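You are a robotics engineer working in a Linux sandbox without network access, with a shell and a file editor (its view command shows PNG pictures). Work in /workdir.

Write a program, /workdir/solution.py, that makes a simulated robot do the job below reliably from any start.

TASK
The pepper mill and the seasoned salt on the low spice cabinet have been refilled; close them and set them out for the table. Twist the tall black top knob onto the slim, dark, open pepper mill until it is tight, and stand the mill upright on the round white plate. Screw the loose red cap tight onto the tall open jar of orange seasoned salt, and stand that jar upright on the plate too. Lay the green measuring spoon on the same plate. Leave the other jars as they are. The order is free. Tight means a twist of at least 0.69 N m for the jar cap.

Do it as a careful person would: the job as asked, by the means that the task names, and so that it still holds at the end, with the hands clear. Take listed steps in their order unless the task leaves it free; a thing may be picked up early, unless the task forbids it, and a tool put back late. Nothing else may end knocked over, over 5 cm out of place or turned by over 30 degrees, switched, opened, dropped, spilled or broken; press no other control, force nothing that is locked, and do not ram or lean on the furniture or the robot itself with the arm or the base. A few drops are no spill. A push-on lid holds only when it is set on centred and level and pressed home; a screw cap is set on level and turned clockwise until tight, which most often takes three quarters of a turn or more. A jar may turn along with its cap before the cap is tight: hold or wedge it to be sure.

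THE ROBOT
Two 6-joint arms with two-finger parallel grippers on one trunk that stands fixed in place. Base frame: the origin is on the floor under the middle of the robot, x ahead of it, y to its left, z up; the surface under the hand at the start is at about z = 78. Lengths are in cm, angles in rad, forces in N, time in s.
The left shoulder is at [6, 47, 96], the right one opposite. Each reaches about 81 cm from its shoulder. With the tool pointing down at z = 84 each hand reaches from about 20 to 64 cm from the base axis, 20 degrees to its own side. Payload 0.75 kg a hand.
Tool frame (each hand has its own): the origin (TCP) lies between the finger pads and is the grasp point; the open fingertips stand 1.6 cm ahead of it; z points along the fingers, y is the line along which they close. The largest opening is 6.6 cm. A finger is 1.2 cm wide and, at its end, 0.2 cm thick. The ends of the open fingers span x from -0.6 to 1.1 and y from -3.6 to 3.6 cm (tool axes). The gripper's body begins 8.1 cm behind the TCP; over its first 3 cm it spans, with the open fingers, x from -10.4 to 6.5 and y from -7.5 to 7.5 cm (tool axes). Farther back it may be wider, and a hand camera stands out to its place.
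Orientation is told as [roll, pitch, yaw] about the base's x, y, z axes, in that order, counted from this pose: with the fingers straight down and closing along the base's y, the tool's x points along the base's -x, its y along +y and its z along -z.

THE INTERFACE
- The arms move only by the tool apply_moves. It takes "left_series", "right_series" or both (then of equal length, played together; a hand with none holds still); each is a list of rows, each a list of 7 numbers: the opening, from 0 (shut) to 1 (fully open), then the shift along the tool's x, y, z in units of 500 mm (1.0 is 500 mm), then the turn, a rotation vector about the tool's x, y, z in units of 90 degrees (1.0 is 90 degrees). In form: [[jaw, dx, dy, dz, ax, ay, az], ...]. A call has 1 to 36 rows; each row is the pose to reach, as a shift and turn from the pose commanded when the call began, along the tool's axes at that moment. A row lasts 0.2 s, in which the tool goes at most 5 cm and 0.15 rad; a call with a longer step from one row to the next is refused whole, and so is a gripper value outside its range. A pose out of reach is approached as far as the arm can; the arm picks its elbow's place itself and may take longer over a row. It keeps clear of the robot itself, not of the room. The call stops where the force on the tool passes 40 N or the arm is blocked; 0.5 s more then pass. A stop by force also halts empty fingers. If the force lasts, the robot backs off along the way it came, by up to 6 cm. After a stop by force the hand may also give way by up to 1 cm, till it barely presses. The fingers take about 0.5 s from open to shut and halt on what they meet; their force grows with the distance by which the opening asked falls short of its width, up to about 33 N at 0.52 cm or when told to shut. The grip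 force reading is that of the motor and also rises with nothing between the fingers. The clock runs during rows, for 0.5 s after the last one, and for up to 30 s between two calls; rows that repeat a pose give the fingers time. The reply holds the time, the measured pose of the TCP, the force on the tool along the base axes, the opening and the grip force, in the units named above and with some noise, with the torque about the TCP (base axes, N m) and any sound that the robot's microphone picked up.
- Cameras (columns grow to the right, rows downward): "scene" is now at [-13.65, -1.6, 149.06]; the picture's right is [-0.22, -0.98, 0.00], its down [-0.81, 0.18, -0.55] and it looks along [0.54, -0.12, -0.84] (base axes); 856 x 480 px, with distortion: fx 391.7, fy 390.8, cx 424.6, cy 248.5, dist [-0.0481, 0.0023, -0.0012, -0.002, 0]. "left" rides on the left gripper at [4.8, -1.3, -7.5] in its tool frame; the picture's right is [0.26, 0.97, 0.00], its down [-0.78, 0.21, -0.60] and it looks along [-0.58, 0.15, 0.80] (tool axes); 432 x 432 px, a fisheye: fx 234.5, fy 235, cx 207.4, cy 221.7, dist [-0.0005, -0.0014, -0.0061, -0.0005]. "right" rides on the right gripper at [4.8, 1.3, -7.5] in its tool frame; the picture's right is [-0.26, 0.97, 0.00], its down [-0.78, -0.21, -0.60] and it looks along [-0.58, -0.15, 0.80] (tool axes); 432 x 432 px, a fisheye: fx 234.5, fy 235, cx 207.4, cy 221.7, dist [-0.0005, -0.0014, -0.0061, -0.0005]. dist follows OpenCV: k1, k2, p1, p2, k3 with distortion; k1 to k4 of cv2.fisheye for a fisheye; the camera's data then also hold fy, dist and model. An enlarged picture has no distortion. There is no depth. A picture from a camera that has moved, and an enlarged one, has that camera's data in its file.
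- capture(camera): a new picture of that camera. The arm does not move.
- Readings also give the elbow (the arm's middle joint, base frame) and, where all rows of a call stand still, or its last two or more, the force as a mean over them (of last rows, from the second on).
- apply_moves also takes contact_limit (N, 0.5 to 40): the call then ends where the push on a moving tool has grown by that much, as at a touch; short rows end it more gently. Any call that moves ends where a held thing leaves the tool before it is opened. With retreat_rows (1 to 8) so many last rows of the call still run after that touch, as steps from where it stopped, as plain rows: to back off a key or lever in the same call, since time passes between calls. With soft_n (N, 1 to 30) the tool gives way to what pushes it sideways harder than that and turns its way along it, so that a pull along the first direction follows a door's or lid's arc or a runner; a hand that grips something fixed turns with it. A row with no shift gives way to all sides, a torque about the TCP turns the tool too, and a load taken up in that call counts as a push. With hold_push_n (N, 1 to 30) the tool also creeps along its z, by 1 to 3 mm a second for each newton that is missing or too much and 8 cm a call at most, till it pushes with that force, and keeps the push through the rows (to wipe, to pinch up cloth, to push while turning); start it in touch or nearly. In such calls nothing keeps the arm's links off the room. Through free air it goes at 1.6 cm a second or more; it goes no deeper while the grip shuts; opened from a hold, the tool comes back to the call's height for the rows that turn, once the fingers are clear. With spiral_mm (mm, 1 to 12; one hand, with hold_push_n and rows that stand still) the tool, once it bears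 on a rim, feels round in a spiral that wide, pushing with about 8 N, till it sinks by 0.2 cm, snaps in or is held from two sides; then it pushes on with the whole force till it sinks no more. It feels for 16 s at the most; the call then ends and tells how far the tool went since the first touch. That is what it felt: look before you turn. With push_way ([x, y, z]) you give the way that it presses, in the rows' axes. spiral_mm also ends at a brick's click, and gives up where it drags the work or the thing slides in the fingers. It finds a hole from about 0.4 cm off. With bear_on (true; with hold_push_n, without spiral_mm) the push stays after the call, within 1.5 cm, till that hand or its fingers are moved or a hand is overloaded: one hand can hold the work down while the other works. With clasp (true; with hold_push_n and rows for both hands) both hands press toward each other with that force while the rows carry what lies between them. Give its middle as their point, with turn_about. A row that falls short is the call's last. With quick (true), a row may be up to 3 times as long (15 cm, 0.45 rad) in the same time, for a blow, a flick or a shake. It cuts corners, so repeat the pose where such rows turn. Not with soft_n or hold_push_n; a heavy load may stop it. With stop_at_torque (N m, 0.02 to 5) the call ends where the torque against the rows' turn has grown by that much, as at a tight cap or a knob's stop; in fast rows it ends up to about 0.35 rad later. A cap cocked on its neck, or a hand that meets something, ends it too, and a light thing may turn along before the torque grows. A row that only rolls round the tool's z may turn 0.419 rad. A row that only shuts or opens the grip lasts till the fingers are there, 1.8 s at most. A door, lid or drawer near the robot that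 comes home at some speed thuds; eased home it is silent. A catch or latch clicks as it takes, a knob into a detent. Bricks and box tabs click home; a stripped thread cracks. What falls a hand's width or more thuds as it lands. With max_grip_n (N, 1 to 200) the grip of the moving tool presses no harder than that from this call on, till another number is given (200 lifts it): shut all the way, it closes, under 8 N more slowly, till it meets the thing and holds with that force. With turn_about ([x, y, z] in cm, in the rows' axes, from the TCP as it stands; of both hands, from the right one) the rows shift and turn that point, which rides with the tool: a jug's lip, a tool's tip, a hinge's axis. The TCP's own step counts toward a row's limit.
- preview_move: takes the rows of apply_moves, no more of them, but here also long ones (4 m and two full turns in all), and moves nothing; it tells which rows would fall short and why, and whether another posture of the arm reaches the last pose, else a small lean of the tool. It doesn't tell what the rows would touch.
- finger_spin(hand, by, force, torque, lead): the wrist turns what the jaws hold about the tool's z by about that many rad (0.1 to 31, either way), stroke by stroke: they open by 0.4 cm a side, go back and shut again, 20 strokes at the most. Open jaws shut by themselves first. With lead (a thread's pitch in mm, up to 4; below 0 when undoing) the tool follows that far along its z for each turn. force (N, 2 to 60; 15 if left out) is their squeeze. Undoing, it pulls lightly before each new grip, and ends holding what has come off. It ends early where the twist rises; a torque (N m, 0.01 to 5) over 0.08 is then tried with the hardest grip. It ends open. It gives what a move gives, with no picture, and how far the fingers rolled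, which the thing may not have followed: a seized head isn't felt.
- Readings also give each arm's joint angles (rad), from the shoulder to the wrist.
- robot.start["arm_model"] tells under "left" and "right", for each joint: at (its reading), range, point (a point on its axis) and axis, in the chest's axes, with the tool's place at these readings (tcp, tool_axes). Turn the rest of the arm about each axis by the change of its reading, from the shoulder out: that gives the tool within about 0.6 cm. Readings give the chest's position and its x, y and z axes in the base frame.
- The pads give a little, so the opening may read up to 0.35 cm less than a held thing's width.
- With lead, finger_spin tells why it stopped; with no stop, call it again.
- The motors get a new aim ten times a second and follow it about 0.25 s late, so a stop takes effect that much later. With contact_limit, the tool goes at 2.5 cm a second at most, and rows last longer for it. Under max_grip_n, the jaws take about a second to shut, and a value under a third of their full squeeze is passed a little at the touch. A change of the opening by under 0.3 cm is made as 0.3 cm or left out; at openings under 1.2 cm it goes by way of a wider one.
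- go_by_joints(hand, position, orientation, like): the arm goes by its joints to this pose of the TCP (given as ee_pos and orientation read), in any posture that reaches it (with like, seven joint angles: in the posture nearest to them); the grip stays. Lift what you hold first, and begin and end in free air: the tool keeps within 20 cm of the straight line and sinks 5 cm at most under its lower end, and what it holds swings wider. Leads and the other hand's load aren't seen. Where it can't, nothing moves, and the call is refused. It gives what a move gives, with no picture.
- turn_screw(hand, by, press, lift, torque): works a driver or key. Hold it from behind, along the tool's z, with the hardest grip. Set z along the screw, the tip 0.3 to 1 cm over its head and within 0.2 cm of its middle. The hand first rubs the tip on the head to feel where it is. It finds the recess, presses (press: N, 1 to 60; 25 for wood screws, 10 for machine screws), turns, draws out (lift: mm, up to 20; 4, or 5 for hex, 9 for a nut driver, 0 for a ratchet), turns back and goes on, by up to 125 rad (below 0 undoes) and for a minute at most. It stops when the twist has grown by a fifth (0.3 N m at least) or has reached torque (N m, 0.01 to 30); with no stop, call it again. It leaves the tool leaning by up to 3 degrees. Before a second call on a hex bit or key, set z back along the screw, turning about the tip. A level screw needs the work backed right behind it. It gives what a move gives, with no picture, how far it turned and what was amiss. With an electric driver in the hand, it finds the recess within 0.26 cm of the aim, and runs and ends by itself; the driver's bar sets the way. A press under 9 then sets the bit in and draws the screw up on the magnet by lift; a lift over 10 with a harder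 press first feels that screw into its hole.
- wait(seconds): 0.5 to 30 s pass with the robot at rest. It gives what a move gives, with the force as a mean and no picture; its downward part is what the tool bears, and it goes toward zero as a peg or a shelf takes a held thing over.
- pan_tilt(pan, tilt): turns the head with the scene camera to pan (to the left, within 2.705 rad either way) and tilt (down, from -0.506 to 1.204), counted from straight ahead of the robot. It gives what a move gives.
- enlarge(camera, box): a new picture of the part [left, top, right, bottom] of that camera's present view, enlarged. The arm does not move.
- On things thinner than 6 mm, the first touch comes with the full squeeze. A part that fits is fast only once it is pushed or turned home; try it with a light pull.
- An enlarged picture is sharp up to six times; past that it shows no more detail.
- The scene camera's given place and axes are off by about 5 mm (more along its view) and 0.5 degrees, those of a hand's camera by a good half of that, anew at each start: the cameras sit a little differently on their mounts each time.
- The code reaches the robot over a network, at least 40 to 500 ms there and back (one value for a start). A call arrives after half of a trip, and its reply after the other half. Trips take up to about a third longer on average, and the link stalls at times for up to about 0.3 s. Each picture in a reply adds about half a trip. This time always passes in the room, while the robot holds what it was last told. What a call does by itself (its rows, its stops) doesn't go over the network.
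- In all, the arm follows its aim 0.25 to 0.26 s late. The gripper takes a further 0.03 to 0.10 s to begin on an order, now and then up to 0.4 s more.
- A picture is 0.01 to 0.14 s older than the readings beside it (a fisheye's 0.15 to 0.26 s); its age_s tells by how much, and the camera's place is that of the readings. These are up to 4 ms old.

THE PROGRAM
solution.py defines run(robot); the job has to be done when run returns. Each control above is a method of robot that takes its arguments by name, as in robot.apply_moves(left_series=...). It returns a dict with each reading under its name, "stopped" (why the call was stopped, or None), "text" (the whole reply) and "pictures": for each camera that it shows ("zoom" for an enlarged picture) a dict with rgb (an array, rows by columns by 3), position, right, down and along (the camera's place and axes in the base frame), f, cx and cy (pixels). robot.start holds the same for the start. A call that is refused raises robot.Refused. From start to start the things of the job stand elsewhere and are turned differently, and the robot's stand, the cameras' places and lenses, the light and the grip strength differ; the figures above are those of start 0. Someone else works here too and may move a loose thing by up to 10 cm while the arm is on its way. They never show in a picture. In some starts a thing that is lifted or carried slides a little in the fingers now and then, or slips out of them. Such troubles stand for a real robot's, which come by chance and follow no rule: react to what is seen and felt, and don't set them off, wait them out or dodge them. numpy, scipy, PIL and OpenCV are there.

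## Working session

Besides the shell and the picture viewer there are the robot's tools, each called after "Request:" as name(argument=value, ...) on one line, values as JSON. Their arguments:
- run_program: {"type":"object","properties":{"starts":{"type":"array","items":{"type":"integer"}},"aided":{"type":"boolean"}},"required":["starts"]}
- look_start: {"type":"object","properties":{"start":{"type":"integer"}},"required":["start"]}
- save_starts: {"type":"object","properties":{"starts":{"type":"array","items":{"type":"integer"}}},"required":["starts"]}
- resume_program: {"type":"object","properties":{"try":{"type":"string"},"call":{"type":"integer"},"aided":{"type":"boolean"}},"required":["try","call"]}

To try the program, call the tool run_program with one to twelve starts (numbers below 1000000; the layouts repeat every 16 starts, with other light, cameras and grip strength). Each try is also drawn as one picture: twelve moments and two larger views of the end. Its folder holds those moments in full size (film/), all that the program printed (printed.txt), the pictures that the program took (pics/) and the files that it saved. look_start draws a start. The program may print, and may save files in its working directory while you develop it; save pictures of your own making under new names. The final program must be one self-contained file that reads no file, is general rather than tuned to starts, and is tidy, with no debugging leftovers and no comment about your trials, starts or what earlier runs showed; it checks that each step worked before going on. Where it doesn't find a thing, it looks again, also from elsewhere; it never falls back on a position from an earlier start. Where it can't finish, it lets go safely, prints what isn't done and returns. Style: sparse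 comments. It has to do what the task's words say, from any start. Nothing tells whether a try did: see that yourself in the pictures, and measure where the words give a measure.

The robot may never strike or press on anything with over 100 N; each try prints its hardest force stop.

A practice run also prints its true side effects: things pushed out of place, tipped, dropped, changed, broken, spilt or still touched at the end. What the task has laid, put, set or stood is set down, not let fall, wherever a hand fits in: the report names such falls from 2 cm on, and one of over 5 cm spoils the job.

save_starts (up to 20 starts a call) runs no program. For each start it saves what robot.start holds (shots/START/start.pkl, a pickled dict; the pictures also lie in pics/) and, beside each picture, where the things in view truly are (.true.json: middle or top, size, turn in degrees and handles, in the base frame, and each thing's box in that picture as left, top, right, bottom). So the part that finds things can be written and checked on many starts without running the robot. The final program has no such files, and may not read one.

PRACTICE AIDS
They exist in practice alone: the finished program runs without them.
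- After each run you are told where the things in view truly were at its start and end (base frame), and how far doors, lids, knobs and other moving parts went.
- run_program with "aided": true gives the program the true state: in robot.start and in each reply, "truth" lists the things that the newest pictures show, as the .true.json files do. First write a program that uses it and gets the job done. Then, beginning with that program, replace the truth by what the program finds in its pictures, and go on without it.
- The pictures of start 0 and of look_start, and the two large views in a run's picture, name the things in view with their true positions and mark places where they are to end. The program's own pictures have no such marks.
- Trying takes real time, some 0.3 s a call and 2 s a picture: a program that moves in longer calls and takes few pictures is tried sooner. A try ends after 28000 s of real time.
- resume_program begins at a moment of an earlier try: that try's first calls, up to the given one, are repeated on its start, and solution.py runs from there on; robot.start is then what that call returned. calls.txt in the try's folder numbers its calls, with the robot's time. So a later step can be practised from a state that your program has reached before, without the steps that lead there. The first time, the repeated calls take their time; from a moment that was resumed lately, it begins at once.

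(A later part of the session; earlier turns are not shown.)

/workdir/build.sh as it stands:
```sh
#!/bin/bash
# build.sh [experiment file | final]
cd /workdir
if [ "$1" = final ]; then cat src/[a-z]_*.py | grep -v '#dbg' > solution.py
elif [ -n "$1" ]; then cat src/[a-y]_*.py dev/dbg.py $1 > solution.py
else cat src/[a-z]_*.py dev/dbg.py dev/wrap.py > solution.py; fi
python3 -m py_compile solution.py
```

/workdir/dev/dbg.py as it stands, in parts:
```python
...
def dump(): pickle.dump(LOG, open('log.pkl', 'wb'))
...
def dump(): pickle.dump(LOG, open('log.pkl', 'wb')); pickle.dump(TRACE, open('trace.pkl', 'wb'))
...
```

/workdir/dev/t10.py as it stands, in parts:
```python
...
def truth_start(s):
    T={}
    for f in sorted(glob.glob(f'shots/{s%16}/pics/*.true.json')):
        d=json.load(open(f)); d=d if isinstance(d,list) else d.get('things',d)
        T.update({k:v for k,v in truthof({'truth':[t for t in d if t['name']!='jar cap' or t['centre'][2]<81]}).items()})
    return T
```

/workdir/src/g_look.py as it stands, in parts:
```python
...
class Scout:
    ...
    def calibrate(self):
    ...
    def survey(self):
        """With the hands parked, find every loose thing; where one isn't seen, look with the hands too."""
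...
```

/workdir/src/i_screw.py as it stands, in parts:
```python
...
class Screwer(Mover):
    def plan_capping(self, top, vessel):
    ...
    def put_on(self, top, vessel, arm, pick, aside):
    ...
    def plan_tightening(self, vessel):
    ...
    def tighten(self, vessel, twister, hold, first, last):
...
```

```bash
cd /workdir; cat src/f_plan.py src/g_look.py src/h_hands.py
```

```text
# ----------------------------------------------------------------- planning

PAD = np.array([0.15, 0.0, 0.7])
YAWS = np.arange(0, 360, 15) * DEG
AWAY = 7.0
BASES = np.array([[6.0, 47.0, 88.0, 10.0], [6.0, -47.0, 88.0, 10.0]])


def parked(side):
    return np.array([20.0, -34.0 * SIDE[side], 113.0]), tool_axes(0.0)


def pinch(point, yaw, pitch):
    """The tool's pose with the middle of its pads at a point."""
    R = tool_axes(yaw, pitch)
    return point - R @ PAD, R


def gap_between(balls, others):
    return (norm(balls[..., None, :3] - others[:, :3]) - others[:, 3]).min(-1) - balls[..., 3]


def cheapest(options):
    return min(options, key=lambda option: option[0], default=(np.inf, None))


class Planner:
    """Rates poses and finds ways for one arm, with a given opening and load, while the other stands still."""

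    def __init__(self, world, arm, opening, load=None, grip=None, other=None):
        self.world, self.arm, self.load, self.grip = world, arm, load, grip
        self.hand = hand_balls(arm.side, opening)
        self.bare = len(self.hand)
        if load:
            self.hand = np.vstack([self.hand, placed(grip, load.balls)])
        self.other = arm.partner.balls if other is None else other

    def slack(self, path, touching=None):
        """The least room at each of these joint readings; the fingers and the load may touch one thing."""
        balls = np.array([arm_balls(self.arm, q, self.hand) for q in path])
        floor, rest = self.world.room(balls, [self.load, touching])
        if touching:
            floor[:, :N_FINGER_BALLS] += np.where(floor[:, :N_FINGER_BALLS] > -0.8, 3, 0)
            floor[:, self.bare:len(self.hand)] = 9
            if touching in self.world.standing([self.load]):
                palm = balls[:, N_FINGER_BALLS:self.bare]
                rest[:, 0] = np.minimum(rest[:, 0], (touching.distance(palm[..., :3]) - palm[..., 3]).min(1) - 0.3)
        robot = np.minimum(gap_between(balls, self.other).min(1) - 1.0, gap_between(balls[:, :-8], BASES).min(1))
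        return np.minimum(np.minimum(floor, rest).min(1), robot)

    def rate(self, poses, touching):
        """The cost of working at these poses: it grows in tight room and in awkward postures."""
        path = [self.arm.joints(pose) for pose in poses]
        if any(q is None for q in path):
            return np.inf
        path = np.array(path)
        if np.abs(path - path[0]).max() > 1.3 or (path[:, 4] * np.sign(path[0, 4])).min() < STRAIGHT_WRIST + 0.06:
            return np.inf
        slack = self.slack(path, touching).min()
        if slack < 0:
            return np.inf
        mishaps = sum(norm(p - poses[0][0]) + 8 * norm(rotvec(R.T @ poses[0][1])) < 3 for p, R in self.world.mishaps)
        return (2 * mishaps + max(2 - slack, 0) ** 2 + 8 * max(1.1 - path[:, 2].min(), 0) + 0.7 * np.abs(path[:, 3]).max() ** 2
                + 0.1 * np.abs(path[:, 5]).max() + 6 * max(0.4 - np.abs(path[:, 4]).min(), 0))

    def route(self, goal):
        """Joint readings from where the arm is to a pose, by way of random poses if need be."""
        arm, start = self.arm, self.arm.pose
        nodes = [arm.q, arm.joints(goal)]
        if nodes[1] is None:
            return None
        end_slack, rng, legs = self.slack(nodes), np.random.default_rng(0), {}
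        lean = max(self.lean(q) for q in nodes) + 10 * DEG

        def leg(a, b, want):
            path = np.array([a] + arm.between(a, b, 2.0))
            places = np.array([forward(arm.side, q)[0] for q in path])
            ends = np.stack([norm(places - forward(arm.side, q)[0]) + 8 * np.abs(path - q).max(1) for q in nodes[:2]], 1)
            need = np.minimum(want, (end_slack - 0.2 + 0.25 * want * np.maximum(ends - 2, 0)).min(1))
            return max(self.lean(q) for q in path) < lean and (self.slack(path) >= need).all()

        for count, want, rise in ((0, 1.5, 0), (14, 1.5, 2), (40, 1.0, 8), (60, 0.3, 14), (120, 0.0, 24)):
            for _ in range(6 * count):
                p, R = blend(start, goal, np.clip(rng.uniform(-0.3, 1.3), 0, 1))
                p = p + rng.normal(size=3) * [1, 1, 0] * rng.uniform(0, 10) + rng.uniform(0, rise if self.load else 24) * UP
                R = rz(rng.normal() * 0.4) @ R if self.load else R @ rot(rng.normal(size=3) * rng.uniform(0, 0.4))
                q = arm.joints((p, R))
                if len(nodes) < count and q is not None and abs(q[4]) > 2 * STRAIGHT_WRIST and self.slack([q])[0] > want:
                    nodes.append(q)
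            places = np.array([np.r_[forward(arm.side, q)[0], 8 * q] for q in nodes])
            lengths = norm(places[:, None] - places) + 4
            for _ in range(4 * count + 1):
                before = dijkstra(lengths, indices=0, return_predecessors=True)[1]
                if before[1] < 0:
                    break
                chain = [1]
                while chain[0]:
                    chain.insert(0, before[chain[0]])
                for i, j in zip(chain, chain[1:]):
                    if (i, j, want) not in legs:
                        legs[i, j, want] = leg(nodes[i], nodes[j], want)
                    if not legs[i, j, want]:
                        lengths[i, j] = 0
                        break
                else:
                    return [nodes[i] for i in chain[1:]]
        return None

    def lean(self, q):
        return angle_between(self.arm.pose_at(q)[1] @ self.grip[1][:, 2], UP) if self.load else 0.0


# ---------------------------------------------------- moving about and looking

SURVEY_POSES = [((28, 12, 105), 0, 90, 0), ((28, 10, 105), 0, 90, -80), ((32, 4, 106), -58, 65, 40),
                ((42, -8, 109), -57, 25, 160), ((32, 10, 110), -55, 5, 160), ((33, 14, 106), -50, 80, 110),
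                ((45, 20, 106), 10, 80, 0)]
MIDDLE = np.array([40.0, -6.0, TABLE + 3])
STANDING = np.array([1, 1, 1e-3, 1e-4, 1e-4, 1e-4])
RESTING = np.array([1, 1, 0.3, 0.03, 0.03, 0.2])
SLID = np.array([0.6, 0.2, 0.6, 1e-4, 1e-4, 1e-4])
PIVOTED = np.array([0.6, 0.2, 0.6, 1e-4, 0.3, 1e-4])


class Scout:
    """Moves the arms about safely and keeps the world up to date."""

    def __init__(self, robot):
        self.rig, self.world = Rig(robot), World()
        self.arms = list(self.rig.arms.values())

    def planner(self, arm):
        load = arm.load
        return Planner(self.world, arm, arm.reading("opening"), load, load and load.grip)

    def travel(self, arm, pose):
        route = self.planner(arm).route(pose)
        if route is None:
            raise Trouble(f"no free way for the {arm.side} hand")
        stopped = arm.follow([q for q in route for _ in range(2)], 2.2 if arm.load else 3.0)
        self.check_load(arm)
        if stopped:
            raise Trouble(f"the {arm.side} arm was stopped: {stopped}")

    def check_load(self, arm):
        thing = arm.load
        if thing and arm.reading("opening") < 1.2 * thing.radius - 0.2:
            arm.load = thing.hand = thing.pose = None
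            raise Trouble(f"the {thing.name} slipped out of the {arm.side} hand")

    def park(self, arm):
        if arm.miss(parked(arm.side)) > 3:
            self.travel(arm, parked(arm.side))

    def sight(self, view):
        return Sight(view, np.vstack([arm.balls for arm in self.arms]))

    def scene_sight(self, point, times):
        view = self.rig.true_scene(self.rig.zoom(point, times))
        keep('scene', self, view)  #dbg
        return self.sight(view)

    def hand_sight(self, arm):
        view, q = self.rig.hand_picture(arm)
        view = view.posed(*true_camera(arm.side, q, view, arm.errors))
        keep(arm.side, self, view)  #dbg
        return self.sight(view)

    def survey_poses(self, arm):
        s = -SIDE[arm.side]
        return [(np.array([x, s * y, z], float), tool_axes(s * yaw * DEG, pitch * DEG, s * roll * DEG))
                for (x, y, z), yaw, pitch, roll in SURVEY_POSES]

    def calibrate(self):
        rig = self.rig
        for arm in self.arms:
            self.park(arm)
        rig.aim_head(0.0, 0.95)
        rig.make_chart([rig.zoom([40, -5, TABLE], 2.2), rig.zoom([33, 10, TABLE], 3.8), rig.zoom([33, -16, TABLE], 3.8)])
        for arm in self.arms:
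            for pose in self.survey_poses(arm):
                self.travel(arm, pose)
                rig.sight(arm, *rig.hand_picture(arm))
            self.park(arm)
        fits = rig.calibrate()
        note('calibration', np.array(fits))  #dbg

    def unhidden(self, sights, thing):
        balls = self.world.balls(but=[thing])
        balls += [ball for arm in self.arms if arm.load not in (None, thing)
                  for ball in placed(compose(arm.pose, arm.load.grip), arm.load.balls)]
        return [sight.behind(balls) for sight in sights]

    def refit(self, thing, sights, pose, reach=0.8):
        on_top = thing is self.world.plate or self.world.ground(pose[0], thing.radius) == TABLE
        loose = STANDING if on_top and pose[1][2, 2] > 0.999 else RESTING
        if thing is self.world.spoon:
            loose = np.maximum(loose, [0, 0, 0, 0, 0, 0.2])
        return fit(sights, thing.parts, pose, loose, reach=reach, about=thing.height / 2)

    def find(self, thing, sights, toppled=False):
        """Look for a thing where it was, then anywhere. True if seen, None if its place is hidden."""
        world, sights = self.world, self.unhidden(sights, thing)
        hidden = False
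        if thing.pose is not None:
            pose, share, sought = self.refit(thing, sights, thing.pose)
            if share < 0.5 or norm(pose[0] - thing.pose[0]) > 0.25: note('  refit', thing.name, pose[0], 'moved', pose[0] - thing.pose[0], f'{share:.2f}', sought)  #dbg
            if share > 0.4 and sought > 15:
                thing.pose = pose
                return True
            hidden = sought <= 15
        spots = SPOTS[::7] if thing is world.plate else np.c_[SPOTS[:, :2], world.ground(SPOTS)]
        if world.edge.any():
            spots = spots[(world.lookup(world.edge, spots)[0] > 0)]
        if thing is world.spoon:
            stances = [[(rz(a), 0) for a in np.arange(0, 360, 6) * DEG]]
        else:
            lying = [(rz(a) @ ry(np.pi / 2), thing.radius * UP - thing.height / 2 * heading(a)) for a in np.arange(0, 360, 10) * DEG]
            stances = [[(np.eye(3), 0)]] + [lying] * (toppled and thing is not world.plate)
        for turns in stances:
            for score, pose in search(sights, thing.parts, spots, turns)[:2]:
                pose, share, sought = self.refit(thing, sights, pose, 1.0)
                score = likeness(sights, thing.parts, pose[0][None], pose[1])[0]
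                note('  search', thing.name, pose[0], pose[1][:, 2], f'{score:.2f} {share:.2f}', sought)  #dbg
                if score > 0.3 and share > 0.42 and sought > 15:
                    thing.pose = pose
                    return True
        return None if hidden else False

    def survey(self):
        """With the hands parked, find every loose thing; where one isn't seen, look with the hands too."""
        world = self.world
        free = [arm for arm in self.arms if not arm.load]
        for arm in free:
            self.park(arm)
        scene = self.scene_sight(MIDDLE, 1.8)
        missing = [thing for thing in world.loose if self.find(thing, [scene]) is False]
        sights = [scene]
        for arm, pose in [(arm, self.survey_poses(arm)[i]) for i in (0, 6, 2, 5) for arm in free]:
            if not missing:
                break
            self.travel(arm, pose)
            sights.append(self.hand_sight(arm))
            self.park(arm)
            missing = [thing for thing in missing if not self.find(thing, sights, toppled=True)]
        for thing in missing:
            thing.pose = None
        if len(free) == 2:
            world.map_clutter(scene.view)

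    def confirm(self, thing, sights):
        """A close look at a thing that a hand is about to work on; gives the motion from where it was thought to be."""
        before = thing.pose
        if not self.find(thing, sights) and not self.find(thing, sights + [self.scene_sight(before[0], 3)]):
            raise Trouble(f"the {thing.name} isn't where it was")
        if norm(thing.pose[0] - before[0]) > 1.2 or angle_between(thing.pose[1][:, 2], before[1][:, 2]) > 0.2:
            raise Trouble(f"the {thing.name} has moved")
        return compose(thing.pose, invert(before))

    def check_others(self, sights, near):
        """Make sure that what is in sight near a point still stands where it did."""
        for thing in self.world.loose:
            if thing.pose is not None and thing.distance(near) < 20:
                before = thing.pose
                if self.find(thing, sights) is False or norm(thing.pose[0] - before[0]) > 1.2:
                    raise Trouble(f"the {thing.name} has moved")

    def measure_grip(self, arm, sights):
        """See how the held thing lies in the fingers now."""
        thing, tool = arm.load, arm.pose
        sights = self.unhidden(sights, thing)
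        about = (-thing.grip[0] + PAD) @ thing.grip[1][:, 2]
        fits = []
        for loose, doubt in ((SLID, 0), (PIVOTED, 0.03 if thing.seat else 0.15)):
            pose = compose(tool, thing.grip)
            for reach in (1.2, 0.5):
                pose, share, sought = fit(sights, thing.parts, pose, loose, tool[1], reach, about)
            fits.append((doubt - share, (pose, share)))
        pose, share = cheapest(fits)[1]
        grip = compose(invert(tool), pose)
        note('  grip', thing.name, grip[0], 'change', grip[0] - thing.grip[0], 'turn', rotvec(grip[1] @ thing.grip[1].T) / DEG, f'{share:.2f}', sought)  #dbg
        if share > 0.3:
            thing.grip = grip
        return share > 0.3


# ------------------------------------------------------- picking and placing

LIFT = 2.5


def opening_for(thing):
    return min(2 * thing.radius + 2.0, FULL_OPENING)


def approach(pose):
    return [pose, backed(pose, AWAY / 2), backed(pose, AWAY)]


def outward(arm, point, within):
    """The headings that lead about away from an arm's shoulder at a point."""
    return YAWS[np.abs(wrap(YAWS - bearing(point - shoulder(arm.side)))) < within]


class Mover(Scout):

    def best_pinch(self, arm, thing, poses):
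        planner = Planner(self.world, arm, opening_for(thing))
        return cheapest((planner.rate(approach(pose), thing), pose) for pose in poses)

    def picks(self, thing):
        """For each hand and each slant of it to the thing, the cheapest pose to take the thing."""
        found = []
        for arm in self.arms:
            for pitch in np.array(thing.pitches) * DEG:
                if thing is self.world.spoon:
                    point, yaws = np.array([0.8, 0, 0.3 + 0.9 * np.sin(pitch) + 0.8 * np.cos(pitch)]), (0, np.pi)
                else:
                    point, yaws = thing.carry * UP, YAWS
                poses = [compose(thing.pose, pinch(point, yaw, pitch)) for yaw in yaws]
                cost, pose = self.best_pinch(arm, thing, [pose for pose in poses if abs(pose[1][2, 1]) < 0.15])
                if cost < np.inf:
                    found.append((cost, arm, pose))
        return found

    def best_place(self, arm, thing, grip, places):
        """The cheapest of the places (cost, pose) for a thing held so; a round thing may be turned any way."""
        world, options = self.world, []
        empty = Planner(world, arm, opening_for(thing))
        loaded = Planner(world, arm, 2 * thing.radius, thing, grip)
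        for cost, place in sorted(places, key=lambda one: one[0]):
            if cost >= cheapest(options)[0]:
                break
            tool = compose(place, invert(grip))
            turns = [0.0]
            if thing is not world.spoon:
                turns = outward(arm, place[0], np.pi if tool[1][2, 2] < -0.9 else 1.1) - bearing(tool[1][:, 2] - tool[1][:, 0])
            for turn in turns:
                pose = turned(tool, rz(turn), place[0])
                extra = empty.rate(approach(pose), thing)
                if extra < np.inf:
                    options.append((cost + extra + loaded.rate([shifted(pose, LIFT * UP)], thing), compose(pose, grip)))
        return cheapest(options)

    def plan_move(self, thing, places, picks=None):
        options = []
        for cost, arm, pick in self.picks(thing) if picks is None else picks:
            extra, place = self.best_place(arm, thing, compose(invert(pick), thing.pose), places)
            options.append((cost + extra, (arm, pick, place)))
        return cheapest(options)

    def grasp(self, arm, thing, pose):
        self.world.mishaps.append(pose)
        arm.jaws(opening_for(thing))
        self.travel(arm, backed(pose, AWAY))
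        pose = compose(self.confirm(thing, [self.hand_sight(arm)]), pose)
        arm.reach(backed(pose, 3.5), 1.5, 0.2)
        arm.reach(pose, 1.0)
        width = arm.jaws(0)
        note('grasp', thing.name, arm.side, 'pitch', round(np.arcsin(-pose[1][2, 2]) / DEG), 'miss', arm.pose[0] - pose[0], 'width', width, truth_of(self, thing))  #dbg
        if not -0.55 < width - 2 * thing.radius < 0.3:
            raise Trouble(f"the {thing.name} wasn't caught")
        self.world.mishaps.pop()
        p, R = compose(invert(arm.pose), thing.pose)
        middle = p + R[:, 2] * ((PAD - p) @ R[:, 2]) * (thing is not self.world.spoon)
        arm.load, thing.hand, thing.grip = thing, arm, (p - [0, middle[1], 0], R)

    def lift(self, arm):
        arm.go(shifted(arm.pose, LIFT * UP), 1.0, settle=0)
        self.check_load(arm)

    def release(self, arm, pose):
        """Let go of the load, which rests at this pose, and back away."""
        thing = arm.load
        arm.load, thing.hand, thing.pose = None, None, pose
        arm.jaws(opening_for(thing))
        arm.go(backed(arm.pose, AWAY), 1.0)

    def put_down(self, arm, place):
        thing = arm.load
        tool = compose(place, invert(thing.grip))
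        self.world.mishaps.append(tool)
        self.travel(arm, shifted(tool, LIFT * UP))
        sights = [self.hand_sight(arm), self.scene_sight(place[0] + 4 * UP, 2.5)]
        self.measure_grip(arm, sights)
        self.check_others(sights, place[0])
        tool = compose(place, invert(thing.grip))
        arm.reach(shifted(tool, 0.8 * UP), 0.8, 0.15)
        arm.go(shifted(tool, -0.3 * UP), 0.3)
        note('put', thing.name, place[0], 'miss', arm.pose[0] - tool[0], truth_of(self, thing))  #dbg
        self.check_load(arm)
        self.world.mishaps.pop()
        self.release(arm, place)
        note('  ->', truth_of(self, thing))  #dbg

    def move(self, thing, arm, pick, place):
        self.grasp(arm, thing, pick)
        self.lift(arm)
        self.put_down(arm, place)
```

```bash
cd /workdir; cat src/i_screw.py src/z_job.py dev/dbg.py dev/wrap.py dev/e8.py dev/t30.py dev/t20.py
```

```text
# ---------------------------------------------------- closing the two vessels

FEELS = [(0, 0)] * 2 + [(r * np.cos(a), r * np.sin(a)) for r, turn in ((0.14, 0), (0.26, 45)) for a in (np.arange(4) * 90 + turn) * DEG]
STROKE = 20 * DEG


def over_top(point, yaw):
    """The tool pointing down, with its axis and its pads at a point."""
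    return point + PAD[2] * UP, tool_axes(yaw)


class Screwer(Mover):

    def plan_capping(self, top, vessel):
        options = []
        for arm in self.arms:
            pick_cost, pick = self.best_pinch(arm, top, [compose(top.pose, over_top(top.waist * UP, yaw)) for yaw in YAWS])
            if pick_cost == np.inf:
                continue
            empty = Planner(self.world, arm, opening_for(top))
            loaded = Planner(self.world, arm, 2 * top.radius, top, compose(invert(pick), top.pose))
            for yaw in YAWS:
                on = over_top(vessel.pose[0] + (vessel.seat + top.waist) * UP, yaw)
                over = shifted(on, (vessel.height - vessel.seat + 1.5) * UP)
                aside = shifted(over, 1.5 * UP - on[1] @ (hand_balls(arm.side, 0)[-1, :3] * [0.9, 1, 0]))
                cost = empty.rate([on, over, backed(on, AWAY)], vessel)
                if cost < np.inf:
                    options.append((pick_cost + cost + loaded.rate([over, aside], vessel), (arm, pick, aside)))
        return cheapest(options)

    def find_mouth(self, arm, vessel):
        """With the hand's camera right above a vessel: where its rim is, and how the top lies in the fingers."""
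        sight = self.hand_sight(arm)
        self.measure_grip(arm, [sight])
        self.check_load(arm)
        if vessel is self.world.mill:
            self.confirm(vessel, [self.scene_sight(vessel.pose[0] + 6 * UP, 4)])
            mouth = centre_of_rings(sight.view, vessel.pose[0] + 8.77 * UP, np.arange(1.05, 1.85, 0.1))
            note('  rings', mouth - vessel.pose[0])  #dbg
            vessel.pose = at_height(mouth, vessel.pose[0][2]), vessel.pose[1]
        else:
            self.confirm(vessel, [sight])
        return vessel.pose[0] + vessel.height * UP

    def put_on(self, top, vessel, arm, pick, aside):
        self.grasp(arm, top, pick)
        self.lift(arm)
        self.travel(arm, aside)
        depth = vessel.height - vessel.seat
        for feel in FEELS:
            rim = self.find_mouth(arm, vessel) + [*feel, 0]
            R = aside[1] @ top.grip[1]
            level = compose((rim, turn_onto(R[:, 2], UP) @ R), invert(top.grip))
            arm.reach(shifted(level, 1.5 * UP), 1.0, 0.1)
            arm.reach(shifted(level, 0.35 * UP), 0.5, 0.05)
            note('   over', arm.pose[0] - level[0], truth_of(self, top, vessel))  #dbg
            for sink in (0.6, 1.2, depth - 0.1):
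                arm.go(shifted(level, -sink * UP), 0.25)
                sunk = level[0][2] - arm.pose[0][2]
                note('   ', f'{sink:.1f}', arm.pose[0] - level[0], truth_of(self, top, vessel))  #dbg
                if sunk < sink - 0.4:
                    break
            self.check_load(arm)
            if sunk > depth - 0.8:
                vessel.top = top
                return self.release(arm, top.pose)
            arm.go(shifted(arm.pose, (sunk + 1.5) * UP), 0.5)
            arm.reach(aside, 1.5, 0.3)
        raise Trouble(f"the {top.name} wouldn't go onto the {vessel.name}")

    def plan_tightening(self, vessel):
        top, foot, options = vessel.top, vessel.pose[0], []
        point = foot + (vessel.seat + top.waist) * UP
        for twister, pitch in [(arm, pitch * DEG) for arm in self.arms for pitch in (10, 20)]:
            holder = twister.partner
            yaws = bearing(foot - shoulder(twister.side)) + np.arange(150, -151, -15) * DEG
            if twister.joints(backed(over_top(point, yaws[10]), AWAY)) is None:
                continue
            cost, hold = self.best_pinch(holder, vessel, [pinch(foot + vessel.waist * UP, yaw, pitch) for yaw in outward(holder, foot, 1.1)])
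            if cost == np.inf:
                continue
            other = arm_balls(holder, holder.joints(hold), hand_balls(holder.side, 2 * vessel.radius))
            twisting = Planner(self.world, twister, opening_for(top), other=other)
            costs = np.array([twisting.rate(approach(over_top(point, yaw)), vessel) for yaw in yaws])
            runs, count = ndimage.label(costs < costs.min() + 3)
            for run in (np.flatnonzero(runs == k + 1) for k in range(count)):
                if len(run) > 4:
                    options.append((cost + costs[run].mean() / 2 + 8 / len(run), (twister, hold, yaws[run[0]], yaws[run[-1]])))
        return cheapest(options)

    def find_top(self, twister, vessel):
        """The point on the top's axis where the pads belong."""
        top = vessel.top
        seated = compose(vessel.pose, (vessel.seat * UP, np.eye(3)))
        pose, share, sought = fit([self.hand_sight(twister)], top.parts, seated, np.array([0.5, 0.5, 0.15, 1e-4, 1e-4, 1e-4]))
        note('  top', pose[0] - seated[0], f'{share:.2f}', sought)  #dbg
        return (pose if share > 0.3 else seated)[0] + top.waist * UP

    def tighten(self, vessel, twister, hold, first, last):
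        top, holder = vessel.top, twister.partner
        self.grasp(holder, vessel, hold)
        holder.bear(0.8)
        twister.jaws(opening_for(top))
        self.travel(twister, backed(over_top(vessel.pose[0] + (vessel.seat + top.waist) * UP, first), AWAY))
        start = over_top(self.find_top(twister, vessel), first)
        twister.reach(backed(start, 3), 1.5, 0.15)
        twister.reach(start, 0.8)
        count, twists = int((first - last) / STROKE), []
        while len(twists) < 45 and sum(t > 0.4 for t in twists) < 8:
            width = twister.jaws(0)
            twister.bear(0.8)
            note('stroke', width, twister.reading('grasp_force'), holder.reading('grasp_force'), truth_of(self, top, vessel))  #dbg
            for done in range(1, count + 1):
                twister.roll(STROKE, 0.09)
                twists.append(twister.reading("ft_torque")[2])
                note(f'  {len(twists) * 20}', twister.pose[0] - start[0], 'Tz', twists[-1], holder.reading('ft_torque')[2], compose(holder.pose, vessel.grip)[0] - vessel.pose[0], brief(self, top, vessel))  #dbg
                if sum(t > 0.4 for t in twists) >= 8:
                    break
            twister.bear(0)
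            twister.jaws(opening_for(top))
            twister.roll(-done * STROKE)
        vessel.tight = True
        twister.go(backed(twister.pose, AWAY), 1.2)
        self.park(twister)
        self.release(holder, vessel.pose)
        note('  ->', truth_of(self, top, vessel))  #dbg


# ------------------------------------------------------------------ the job

EASY = 8.0
BLOCKED = 14.0


class Job(Screwer):

    def undone(self):
        """What is left to do, as (step, thing), in the order preferred."""
        world = self.world
        steps = [("lay", world.spoon)] * (not world.on_plate(world.spoon))
        steps += [("close", vessel) for vessel, _ in world.pairs if not vessel.top]
        for vessel, _ in world.pairs[::-1]:
            steps += [("tighten", vessel)] * (not vessel.tight) + [("stand", vessel)] * (not (vessel.tight and world.on_plate(vessel)))
        return steps

    def plan(self, step, thing):
        """The cost of a step as things stand, and a function that does it."""
        world, top = self.world, dict(self.world.pairs).get(thing)
        cost = np.inf
        if thing.pose is None:
            pass
        elif step == "close" and thing.upright and top.pose is not None and top.upright:
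            cost, how = self.plan_capping(top, thing)
            return cost, lambda: self.put_on(top, thing, *how)
        elif step == "tighten" and thing.upright and thing.top:
            cost, how = self.plan_tightening(thing)
            return cost, lambda: self.tighten(thing, *how)
        elif (step == "lay" or step == "stand" and thing.tight) and world.plate.pose is not None:
            cost, how = self.plan_move(thing, world.places(thing, on_plate=True))
        return cost, lambda: self.move(thing, *how)

    def outlook(self, ignoring=None):
        """The cost of all that is left, played through in thought without making way again."""
        real, self.world = self.world, copy.deepcopy(self.world)
        world, total = self.world, 0.0
        steps = [(step, thing) for step, thing in self.undone() if step in ("close", "tighten") or thing.tight or step == "lay"]
        if ignoring:
            gone = world.things[real.things.index(ignoring)]
            gone.pose = None
            steps = [(step, thing) for step, thing in steps if gone not in (thing, dict(world.pairs).get(thing))]
        waiting = []
        while steps:
            step, thing = steps.pop(0)
            cost = self.plan(step, thing)[0]
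            if cost >= EASY:
                waiting.append((step, thing))
                continue
            total += cost
            if step == "close":
                thing.top = dict(world.pairs)[thing]
            else:
                thing.pose = None
                steps, waiting = waiting + steps, []
        self.world = real
        return total + BLOCKED * len(waiting)

    def plan_making_way(self):
        """The move of one thing to another place on the cabinet that helps most."""
        world, options = self.world, []
        movable = [(self.outlook(ignoring=thing), thing) for thing in world.standing()]
        for least, thing in sorted(movable, key=lambda one: one[0]):
            home, picks = thing.pose, self.picks(thing)
            for place in sorted(world.places(thing, on_plate=False), key=lambda one: one[0]) if picks else ():
                if cheapest(options)[0] < least + 10:
                    break
                cost, how = self.plan_move(thing, [place], picks)
                if cost < EASY + 4:
                    thing.pose = how[2]
                    options.append((0.5 * cost + self.outlook() - 20 * (home[1][2, 2] < 0.9), (thing, *how)))
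                    thing.pose = home
        return cheapest(options)

    def choose(self):
        options = []
        for step, thing in self.undone():
            options.append(self.plan(step, thing))
            note('plan', step, thing.name, f'{options[-1][0]:.1f}')  #dbg
            if options[-1][0] < EASY:
                return options[-1][1]
        cost, how = self.plan_making_way()
        now = self.outlook()
        note('make way', how and (how[0].name, how[1].side, how[3][0]), f'{cost:.1f} from {now:.1f}')  #dbg
        if cost < now - 2 or how and cheapest(options)[0] == np.inf:
            return lambda: self.move(*how)
        if cheapest(options)[0] == np.inf:
            raise Trouble("no way to go on")
        return cheapest(options)[1]

    def empty_hands(self):
        """After a mishap: let go of what stands, set down what hangs, and back away."""
        world = self.world
        for arm in sorted(self.arms, key=lambda arm: -arm.pose[0][2]):
            thing = arm.load
            if thing is None:
                if self.planner(arm).slack([arm.q])[0] < 0:
                    arm.jaws(arm.reading("opening") + 2.0 * (arm.opening == 0))
                    arm.go(backed(arm.pose, AWAY), 1.0)
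                continue
            pose = compose(arm.pose, thing.grip)
            if pose[0][2] - world.ground(pose[0]) < 0.7:
                self.release(arm, pose)
                continue
            self.survey()
            ready = (thing.tight or thing is world.spoon) and world.plate.pose is not None
            places = world.places(thing, True) * ready + [(cost + EASY, pose) for cost, pose in world.places(thing, False)]
            cost, place = self.best_place(arm, thing, thing.grip, places)
            if cost == np.inf:
                raise Trouble(f"no place for the {thing.name}")
            self.put_down(arm, place)

    def work(self):
        self.calibrate()
        troubles = 0
        for _ in range(40):
            try:
                self.empty_hands()
                self.survey()
                if not self.undone() or troubles > 10:
                    break
                self.choose()()
            except Trouble as trouble:
                print(trouble)
                note('TROUBLE', self.rig.readings['t'], trouble)  #dbg
                troubles += 1
        for step, thing in self.undone():
            print(f"not done: {step} the {thing.name}")


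def run(robot):
    Job(robot).work()


import pickle, time
np.set_printoptions(precision=2, suppress=True, linewidth=220)
LOG = []
AIDED = []
NOTES = open('notes.txt', 'w')
def note(*a): print(*a, file=NOTES, flush=True)
def keep(tag, job, view):
    r = job.rig.readings
    LOG.append(dict(tag=tag, view=dict(view.__dict__), t=r['t'], balls=np.vstack([a.balls for a in job.arms]), tools={a.side: a.pose for a in job.arms},
                    poses={t.name: compose(t.hand.pose, t.grip) if t.hand else t.pose for t in job.world.things}, truth=r.get('truth')))
def dump(): pickle.dump(LOG, open('log.pkl', 'wb'))
NAMES = {'peppercorns jar': 'pepper mill', 'seasoned salt jar': 'salt jar', 'dinner plate': 'plate', 'teaspoon measure': 'spoon'}
def truths(job):
    if 'truth' not in job.rig.robot.start: return {}
    out = {}
    for t in job.rig.call('capture', camera='scene').get('truth', []):
        n = t['name']
        if n == 'jar cap' and t['centre'][1] > -30 + 0 * t['centre'][0]: n = {(51, 23): 'red cap', (50, 23): 'red cap', (33, 36): 'knob'}.get((int(round(10 * t['size'][0])), int(round(10 * t['size'][2]))), 'other')
        out[NAMES.get(n, n)] = t
    return out
def truth_of(job, *things):
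    T = truths(job)
    return ' | '.join(f"{t.name} {T[t.name]['centre']} yaw {T[t.name]['yaw']:.0f} tilt {T[t.name]['tilt']}" for t in things if t.name in T)
def state(arm):
    p, R = arm.pose
    return f"{arm.side} p {p} yaw {bearing(-R[:,0] + R[:,2])/DEG:.0f} F {arm.reading('force')} Tz {arm.reading('ft_torque')[2]} o {arm.reading('opening')}"
TRACE = []
def trace(rig, name, arguments, reply):
    if 'left_ee_pos' in reply:
        TRACE.append(dict(name=name, t=reply['t'], q={s: reply[f'{s}_joint angles'] for s in SIDE}, text=reply['text'][-330:], cmd={s: getattr(a, 'commanded', None) for s, a in getattr(rig, 'arms', {}).items()}))
        for line in reply['text'].split('\n'):
            if 'out of reach' in line or 'sound' in line or 'heard' in line or 'stopped' in line or 'slip' in line: note('  !!', reply['t'], name, line[:170])
def dump(): pickle.dump(LOG, open('log.pkl', 'wb')); pickle.dump(TRACE, open('trace.pkl', 'wb'))
def brief(job, top, vessel):
    T = truths(job); a, b = T.get(top.name, {}), T.get(vessel.name, {})
    return f"top {a.get('yaw')} z {a.get('centre', [0,0,0])[2]} ves {b.get('yaw')} tilt {b.get('tilt')}"
plain_run = run
def run(robot):
    try: plain_run(robot)
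    finally: dump()
def run(robot):
    try: main(robot)
    finally: dump(); note('\n' + '.' * 2000)
def main(robot):
    job = Screwer(robot); W = job.world
    job.calibrate(); job.survey()
    for r in (3, 5, 6.5, 8):
        c = W.plate.pose[0]; spot = c + heading(np.pi + 0.6) * r; spot[2] = W.ground(spot, 1.6)
        cost, plan = job.plan_move(W.knob, [(0, (spot, np.eye(3)))]); note('r', r, cost)
        if r == 3: home = W.knob.pose
        if plan and plan[2]: job.move(W.knob, *plan); job.survey()
    job.move(W.knob, *job.plan_move(W.knob, [(0, home)])[1]); job.survey()
    for top, vessel in ((W.cap, W.jar), (W.knob, W.mill)):
        job.put_on(top, vessel, *job.plan_capping(top, vessel)[1]); job.survey()
    for vessel in (W.jar, W.mill):
        job.tighten(vessel, *job.plan_tightening(vessel)[1]); job.survey()
exec(open('dev/t20.py').read().split("if __name__")[0]); exec(open('dev/t10.py').read().split("exec(open('dev/common.py').read())")[1])
def world_for(s):
    T=truth_start(s); pl=np.array(T['plate']['centre'][:2])
    base=min(S9,key=lambda b: (b!=s)+norm(np.array(truth_start(b)['plate']['centre'][:2])-pl))
    job=offline(base); W=job.world
    if base!=s:
        off=W.plate.pose[0]-[*pl,TABLE]
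        for t,n in zip(W.things,('plate','salt','mill','cap','knob','spoon')):
            t.pose=(np.array([*T[n]['centre'][:2],TABLE])+off,rz(T[n]['yaw']*DEG*(n=='spoon')))
    return job
def setq(arm,q,o=None):
    arm.rig.readings[f'{arm.side}_joint angles']=np.insert(q,2,0)
    if o is not None: arm.rig.readings[f'{arm.side}_opening']=o
def fly(job,arm,pose,tag):
    t0=time.time(); r=job.planner(arm).route(pose)
    if r is None: print('  NO ROUTE',tag,end=' ')
    elif time.time()-t0>4: print(f'  (slow route {tag} {time.time()-t0:.0f}s {len(r)})',end=' ')
    setq(arm,arm.joints(pose))
def vgrasp(job,arm,thing,pose):
    setq(arm,arm.q,opening_for(thing)); fly(job,arm,backed(pose,AWAY),'to '+thing.name); setq(arm,arm.joints(pose),2*thing.radius)
    arm.load,thing.hand,thing.grip=thing,arm,compose(invert(pose),thing.pose)
def vrelease(job,arm,tool):
    thing=arm.load; thing.pose=compose(tool,thing.grip); arm.load=thing.hand=None
    setq(arm,arm.joints(backed(tool,AWAY)),opening_for(thing)); fly(job,arm,parked(arm.side),'park')
def vmove(self,thing,arm,pick,place):
    print(f'[{thing.name} {arm.side} p{np.arcsin(-pick[1][2,2])/DEG:.0f} -> {np.round(place[0][:2]-(self.world.plate.pose[0][:2] if place[0][2]>78.2 else 0))}{"P" if place[0][2]>78.2 else ""}]',end=' ')
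    vgrasp(self,arm,thing,pick); setq(arm,arm.joints(shifted(pick,LIFT*UP))); tool=compose(place,invert(thing.grip))
    fly(self,arm,shifted(tool,LIFT*UP),'carry'); vrelease(self,arm,tool)
def vput(self,top,vessel,arm,pick,aside):
    print(f'[close {vessel.name} {arm.side}]',end=' ')
    vgrasp(self,arm,top,pick); setq(arm,arm.joints(shifted(pick,LIFT*UP))); fly(self,arm,aside,'carry top'); vessel.top=top
    vrelease(self,arm,(vessel.pose[0]+(vessel.seat+top.waist+0.7)*UP,aside[1]))
def vtight(self,vessel,tw,hold,first,last):
    print(f'[tighten {vessel.name} {tw.side} {(first-last)/DEG:.0f}]',end=' ')
    vgrasp(self,tw.partner,vessel,hold); setq(tw,tw.q,opening_for(vessel.top))
    fly(self,tw,backed(over_top(vessel.pose[0]+(vessel.seat+vessel.top.waist)*UP,first),AWAY),'twister'); fly(self,tw,parked(tw.side),'twister park')
    vessel.tight=True; vrelease(self,tw.partner,hold)
Job.move=vmove; Job.put_on=vput; Job.tighten=vtight
def note(*a): pass
def play(job):
    t0=time.time()
    for k in range(14):
        if not job.undone(): break
        try: job.choose()()
        except Trouble as e: print('TROUBLE',e,[(a,b.name) for a,b in job.undone()]); break
    print(f'steps {k} {time.time()-t0:.0f}s',flush=True)
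if sys.argv[0].endswith('t30.py'):
  for s in map(int,sys.argv[1:]):
    print(s,end=': '); play(world_for(s))
exec(open('dev/common.py').read())
import time
def note(*a): print(*a)
class FakeRobot:
    def __init__(s):
        s.start={}
        for side in SIDE:
            s.start[f'{side}_joint angles']=np.insert(inverse(side,parked(side)),2,0); s.start[f'{side}_opening']=6.6
def offline(s):
    job=Job(FakeRobot()); W=job.world
    W.clutter,W.edge,W.back,poses=pickle.load(open(f'dev/world{s}.pkl','rb'))
    for t,p in zip(W.things,poses if isinstance(poses,list) else [poses[t.name] for t in W.things]): t.pose=p
    return job
if __name__=='__main__' and len(sys.argv)>1:
  for s in S9:
    job=offline(s); W=job.world; t0=time.time()
    for top,v in ((W.cap,W.jar),(W.knob,W.mill)):
        c,p=cheapest(job.plan_capping(a,top,v,pitch*DEG) for a in job.arms for pitch in (90,75,60,45))
        print(s,top.name,f'{c:.1f}',p and (p[0].side,round(np.arcsin(-p[1][1][2,2])/DEG)),end='; '); v.top=top
    for v in (W.mill,W.jar):
        c,p=cheapest(job.plan_tightening(v,v.pose[0],a) for a in job.arms)
        print(v.name,v.pose[0][:2],f'{c:.1f}',p and (p[0].side,round(np.arcsin(-p[1][1][2,2])/DEG),round((p[2]-p[3])/DEG)),end='; ')
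    print(f'{time.time()-t0:.1f}s')
```

View /workdir/start0/pics/000_scene.png

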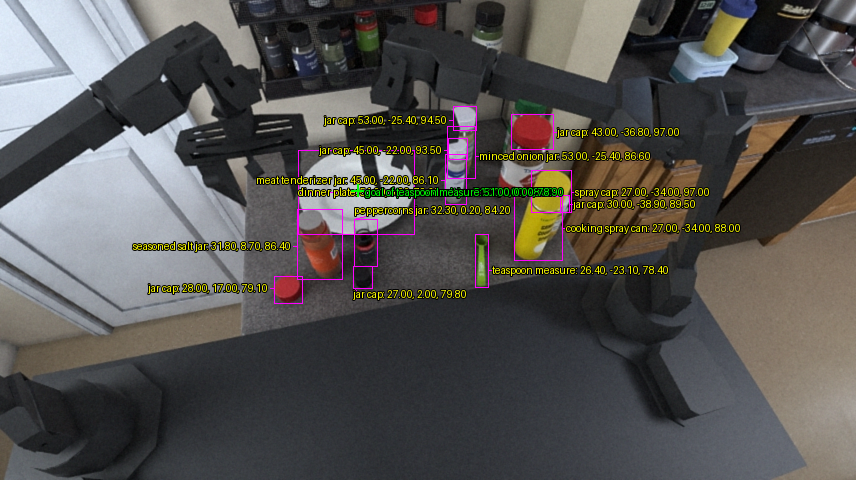

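```bash
cd /workdir; cat dev/common.py; cat dev/t10.py; python3 - <<'E'
import sys
sys.argv=['x']
exec(open('dev/common.py').read())
for s in range(16):
    T=truth_start(s)
    print(s, ' '.join(f"{n}({T[n]['centre'][0]:.0f},{T[n]['centre'][1]:.0f}{(','+str(int(T[n]['yaw']))) if n=='spoon' else ''})" for n in ('plate','salt','mill','cap','knob','spoon')))
E
```

```text
import json,pickle,glob,sys
from PIL import Image
for f in sorted(glob.glob('/workdir/src/[a-z]_*.py')): exec(compile(open(f).read(),f,'exec'))
np.set_printoptions(precision=2,suppress=True,linewidth=200)
def loadpic(path):
    d=json.load(open(path+'.json')); d['rgb']=np.array(Image.open(path+'.png').convert('RGB')); return View(d)
def asview(d):
    v=object.__new__(View); v.__dict__.update(d); return v
def save(im,name='dev/z.png'): Image.fromarray(np.clip(im,0,255).astype('uint8')).save(name)
def loadrun(name):
    L=pickle.load(open(f'/workdir/runs/{name}/log.pkl','rb'))
    for l in L: l['view']=asview(l['view'])
    return L
def truthof(r):
    out={}
    for t in r['truth']:
        n=t['name']
        if n=='jar cap': n={51:'cap',50:'cap',33:'knob'}.get(int(round(10*t['size'][0])),'other')
        out[{'peppercorns jar':'mill','seasoned salt jar':'salt','dinner plate':'plate','teaspoon measure':'spoon'}.get(n,n)]=t
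    return out
def montage(ims,cols,scale=1):
    ims=[cv2.resize(np.clip(i,0,255).astype('uint8'),None,fx=scale,fy=scale,interpolation=cv2.INTER_AREA) for i in ims]
    ims=[i if i.ndim==3 else np.dstack([i]*3) for i in ims]
    h=max(i.shape[0] for i in ims); w=max(i.shape[1] for i in ims)
    out=np.zeros((h*((len(ims)+cols-1)//cols),w*cols,3),'uint8')
    for k,i in enumerate(ims): out[k//cols*h:k//cols*h+i.shape[0],k%cols*w:k%cols*w+i.shape[1]]=i
    return out
S9=[0,1,2,3,5,7,9,11,12,15]
exec(open('dev/common.py').read())
class FakeArm:
    def __init__(s,side,errors): s.side=side; s.errors=errors
    pose_at=Arm.pose_at
def sights_of(L):
    err=[l for l in L if l['tag']=='scene'][0]['errors']; out=[]
    for l in L:
        balls=[arm_balls(FakeArm(s,err[s]), l['q'] if l.get('side')==s else np.delete(l['r'][f'{s}_joint angles'],2), hand_balls(s,6.6)) for s in SIDE]
        S=Sight(l['view'],np.vstack(balls)); S.tag=l['tag']; out.append(S)
    return out
def draw(S,parts,pose,pad=20,size=300,reach=0.15):
    im=S.view.rgb.copy(); P=[];E=[]
    for part in parts:
        _,px,n,sc,ok=(a[0] for a in outline_in(S,part,pose[0][None],pose[1])); P+=list(px[ok]); E+=list(edges(S,part,pose,reach)[2])
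    if len(P)<5: return None
    P=np.array(P); c=(P.min(0)+P.max(0))/2; h=np.ptp(P,axis=0).max()/2*1.25+4; k=size/(2*h)
    im=im*np.where(S.depth<900,0.75,1)[...,None]+np.where(S.depth<900,25,0)[...,None]*np.array([0,0.3,1])
    im=cv2.warpAffine(im.astype('uint8'),np.array([[k,0,(h-c[0])*k],[0,k,(h-c[1])*k]]),(size,size),flags=cv2.INTER_CUBIC)
    for p in P: cv2.circle(im,tuple(np.round((p-c+h)*k).astype(int).tolist()),2,(0,255,255),-1)
    for p in E: cv2.circle(im,tuple(np.round((p-c+h)*k).astype(int).tolist()),1,(255,255,0),-1)
    return im
def truth_start(s):
    T={}
    for f in sorted(glob.glob(f'shots/{s%16}/pics/*.true.json')):
        d=json.load(open(f)); d=d if isinstance(d,list) else d.get('things',d)
        T.update({k:v for k,v in truthof({'truth':[t for t in d if t['name']!='jar cap' or t['centre'][2]<81]}).items()})
    return TTraceback (most recent call last):
  File "<stdin>", line 5, in <module>
NameError: name 'truth_start' is not defined
```

```bash
cd /workdir; python3 - <<'E'
import sys
sys.argv=['x']
exec(open('dev/t10.py').read())
for s in range(16):
    T=truth_start(s)
    print(s, ' '.join(f"{n}({T[n]['centre'][0]:.0f},{T[n]['centre'][1]:.0f}{(','+str(int(T[n]['yaw']))) if n=='spoon' else ''})" for n in ('plate','salt','mill','cap','knob','spoon')), '|', ' '.join(f"{n[:6]}({T[n]['centre'][0]:.0f},{T[n]['centre'][1]:.0f})" for n in T if n not in ('plate','salt','mill','cap','knob','spoon','other','spray cap')))
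print(json.dumps(json.load(open('shots/0/pics/000_scene.true.json')))[:3500])
E
```

```text
0 plate(51,0) salt(32,9) mill(32,0) cap(28,17) knob(27,2) spoon(26,-23,-17) | meat t(45,-22) cookin(27,-34) ranch (62,-18) minced(53,-25) garlic(64,-14)
1 plate(51,-5) salt(29,5) mill(33,-8) cap(28,12) knob(27,-3) spoon(26,-23,-66) | meat t(45,-27) cookin(27,-39) ranch (62,-23) minced(53,-30) garlic(64,-19)
2 plate(51,5) salt(29,14) mill(28,1) cap(28,22) knob(27,7) spoon(34,-17,166) | meat t(45,-17) cookin(27,-29) celery(64,10) steak (43,-32)
3 plate(51,-5) salt(40,17) mill(31,-11) cap(28,12) knob(27,-3) spoon(30,-29,177) | celery(64,0) meat t(45,-27) onion (64,5) bay le(64,-6) garlic(63,-0)
4 plate(51,-5) salt(40,14) mill(26,-10) cap(28,12) knob(27,-3) spoon(25,-25,100) | meat t(45,-27) ranch (62,-23) garlic(64,-19) cookin(27,-39) bay le(64,-6)
5 plate(56,0) salt(44,21) mill(34,-8) cap(33,17) knob(32,2) spoon(40,-22,-71) | cookin(32,-34) meat t(50,-22) popcor(35,-39) steak (48,-37) minced(58,-25)
6 plate(51,12) salt(28,9) mill(29,-8) cap(28,17) knob(27,2) spoon(38,-19,-99) | celery(64,5) meat t(45,-22) onion (64,10) bay le(64,-1)
7 plate(53,3) salt(32,4) mill(33,-12) cap(28,12) knob(27,-3) spoon(28,-28,-151) | meat t(45,-27) cookin(27,-39) ranch (62,-23) garlic(64,-19) minced(53,-30)
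8 plate(51,0) salt(34,10) mill(34,-9) cap(28,17) knob(27,2) spoon(28,-23,15) | meat t(45,-22) cookin(27,-34) ranch (62,-18) minced(53,-25) steak (43,-37)
9 plate(51,-5) salt(29,4) mill(34,-12) cap(28,12) knob(27,-3) spoon(26,-13,-70) | meat t(45,-27) cookin(27,-39) ranch (62,-23) garlic(64,-19)
10 plate(51,0) salt(39,18) mill(27,-6) cap(28,17) knob(27,2) spoon(32,-19,-102) | meat t(45,-22) cookin(27,-34) celery(64,5) onion (64,10)
11 plate(51,0) salt(34,10) mill(24,-4) cap(28,17) knob(27,2) spoon(25,-15,-10) | meat t(45,-22) cookin(27,-34) celery(64,5) onion (64,10)
12 plate(51,-5) salt(36,14) mill(29,-11) cap(28,12) knob(27,-3) spoon(25,-22,22) | meat t(45,-27) ranch (62,-23) cookin(27,-39) garlic(64,-19) chili (64,-16)
13 plate(51,0) salt(38,20) mill(34,-1) cap(28,17) knob(27,2) spoon(35,-22,17) | meat t(45,-22) cookin(27,-34) onion (64,10) ranch (62,-18) garlic(64,-14)
14 plate(51,0) salt(36,18) mill(30,-4) cap(28,17) knob(27,2) spoon(27,-18,-36) | meat t(45,-22) ranch (62,-18) cookin(27,-34) garlic(64,-14) minced(53,-25)
15 plate(56,0) salt(32,8) mill(39,8) cap(33,17) knob(32,2) spoon(32,-21,-99) | meat t(50,-22) cookin(32,-34) minced(58,-25) steak (48,-37) ranch (67,-18)
{"time_s": 0.0, "things": [{"name": "peppercorns jar", "centre": [32.3, 0.2, 84.2], "size": [3.7, 3.7, 12.4], "yaw": -82.0, "tilt": 0, "foot_top_z": [78.0, 90.4], "box": [354, 219, 377, 266]}, {"name": "dinner plate", "centre": [51.0, 0.0, 79.2], "size": [27.0, 26.6, 2.5], "yaw": -90.0, "tilt": 0, "foot_top_z": [78.0, 80.5], "box": [298, 150, 414, 234]}, {"name": "seasoned salt jar", "centre": [31.8, 8.7, 86.4], "size": [5.6, 5.5, 16.8], "yaw": 114.0, "tilt": 0, "foot_top_z": [78.0, 94.8], "box": [297, 209, 342, 279]}, {"name": "teaspoon measure", "centre": [26.4, -23.1, 78.4], "size": [12.2, 2.8, 1.5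], "yaw": -17.0, "tilt": 6, "foot_top_z": [76.9, 79.8], "handles": [[24.1, -22.5, 78.6]], "box": [475, 234, 488, 287]}, {"name": "jar cap", "centre": [45.0, -22.0, 93.5], "size": [3.8, 3.8, 2.3], "yaw": -72.0, "tilt": 0, "foot_top_z": [92.3, 94.6], "box": [448, 138, 467, 159]}, {"name": "jar cap", "centre": [27.0, 2.0, 79.8], "size": [3.3, 3.3, 3.6], "yaw": -90.0, "tilt": 0, "foot_top_z": [78.0, 81.6], "box": [353, 266, 372, 288]}, {"name": "spray cap", "centre": [27.0, -34.0, 97.0], "size": [6.0, 5.9, 4.6], "yaw": -75.0, "tilt": 0, "foot_top_z": [94.7, 99.3], "box": [531, 170, 571, 212]}, {"name": "jar cap", "centre": [28.0, 17.0, 79.1], "size": [5.1, 5.0, 2.3], "yaw": -90.0, "tilt": 0, "foot_top_z": [78.0, 80.3], "box": [274, 276, 302, 303]}, {"name": "meat tenderizer jar", "centre": [45.0, -22.0, 86.1], "size": [4.2, 4.1, 16.3], "yaw": -72.0, "tilt": 0, "foot_top_z": [78.0, 94.3], "box": [445, 154, 466, 204]}, {"name": "cooking spray can", "centre": [27.0, -34.0, 88.0], "size": [5.9, 5.9, 20.1], "yaw": -75.0, "tilt": 0, "foot_top_z": [78.0, 98.1], "box": [514, 196, 562, 260]}, {"name": "jar cap", "centre": [53.0, -25.4, 94.5], "size": [5.4, 5.4, 2.3], "yaw": -72.0, "tilt": 0, "foot_top_z": [93.3, 95.6], "box": [453, 106, 476, 130]}, {"name": "jar cap", "centre": [43.0, -36.8, 97.0], "size": [7.8, 7.7, 2.3], "yaw": -72.0, "tilt": 0, "foot_top_z": [95.8, 98.1], "box": [511, 114, 553, 149]}, {"name": "jar cap", "centre": [30.0, -38.9, 89.5], "size": [4.1, 4.1, 2.3], "yaw": -72.0, "tilt": 0, "foot_top_z": [88.3, 90.6], "box": [560, 195, 569, 212]}, {"name": "ranch mix box", "centre": [62.1, -18.4, 103.3], "size": [4.3, 1.4, 6.2], "yaw": -90.0, "tilt": 0, "foot_top_z": [100.2, 106.4]}, {"name": "minced onion jar", "centre": [53.0, -25.4, 86.6], "size": [6.0, 5.8, 17.3], "yaw":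 -72.0, "tilt": 0, "foot_top_z": [78.0, 95.3], "box": [447, 126, 475, 178]}, {"name": "garlic powder jar", "centre": [63.7, -13.8, 105.6], "size": [4.5, 4.4, 10.9], "yaw": -57.0, "tilt": 0, "foot_top_z": [100.2, 111.1]}]}
```

```bash
cd /workdir; cat > dev/e8.py <<'E'
def run(robot):
    try: main(robot)
    finally: dump()
def main(robot):
    job = Screwer(robot); W = job.world
    job.calibrate(); job.survey()
    for top, vessel in ((W.cap, W.jar), (W.knob, W.mill)):
        job.put_on(top, vessel, *job.plan_capping(top, vessel)[1]); job.survey()
    for vessel in (W.jar, W.mill):
        job.tighten(vessel, *job.plan_tightening(vessel)[1]); job.survey()
E
./build.sh dev/e8.py
```

```text
(no output)
```

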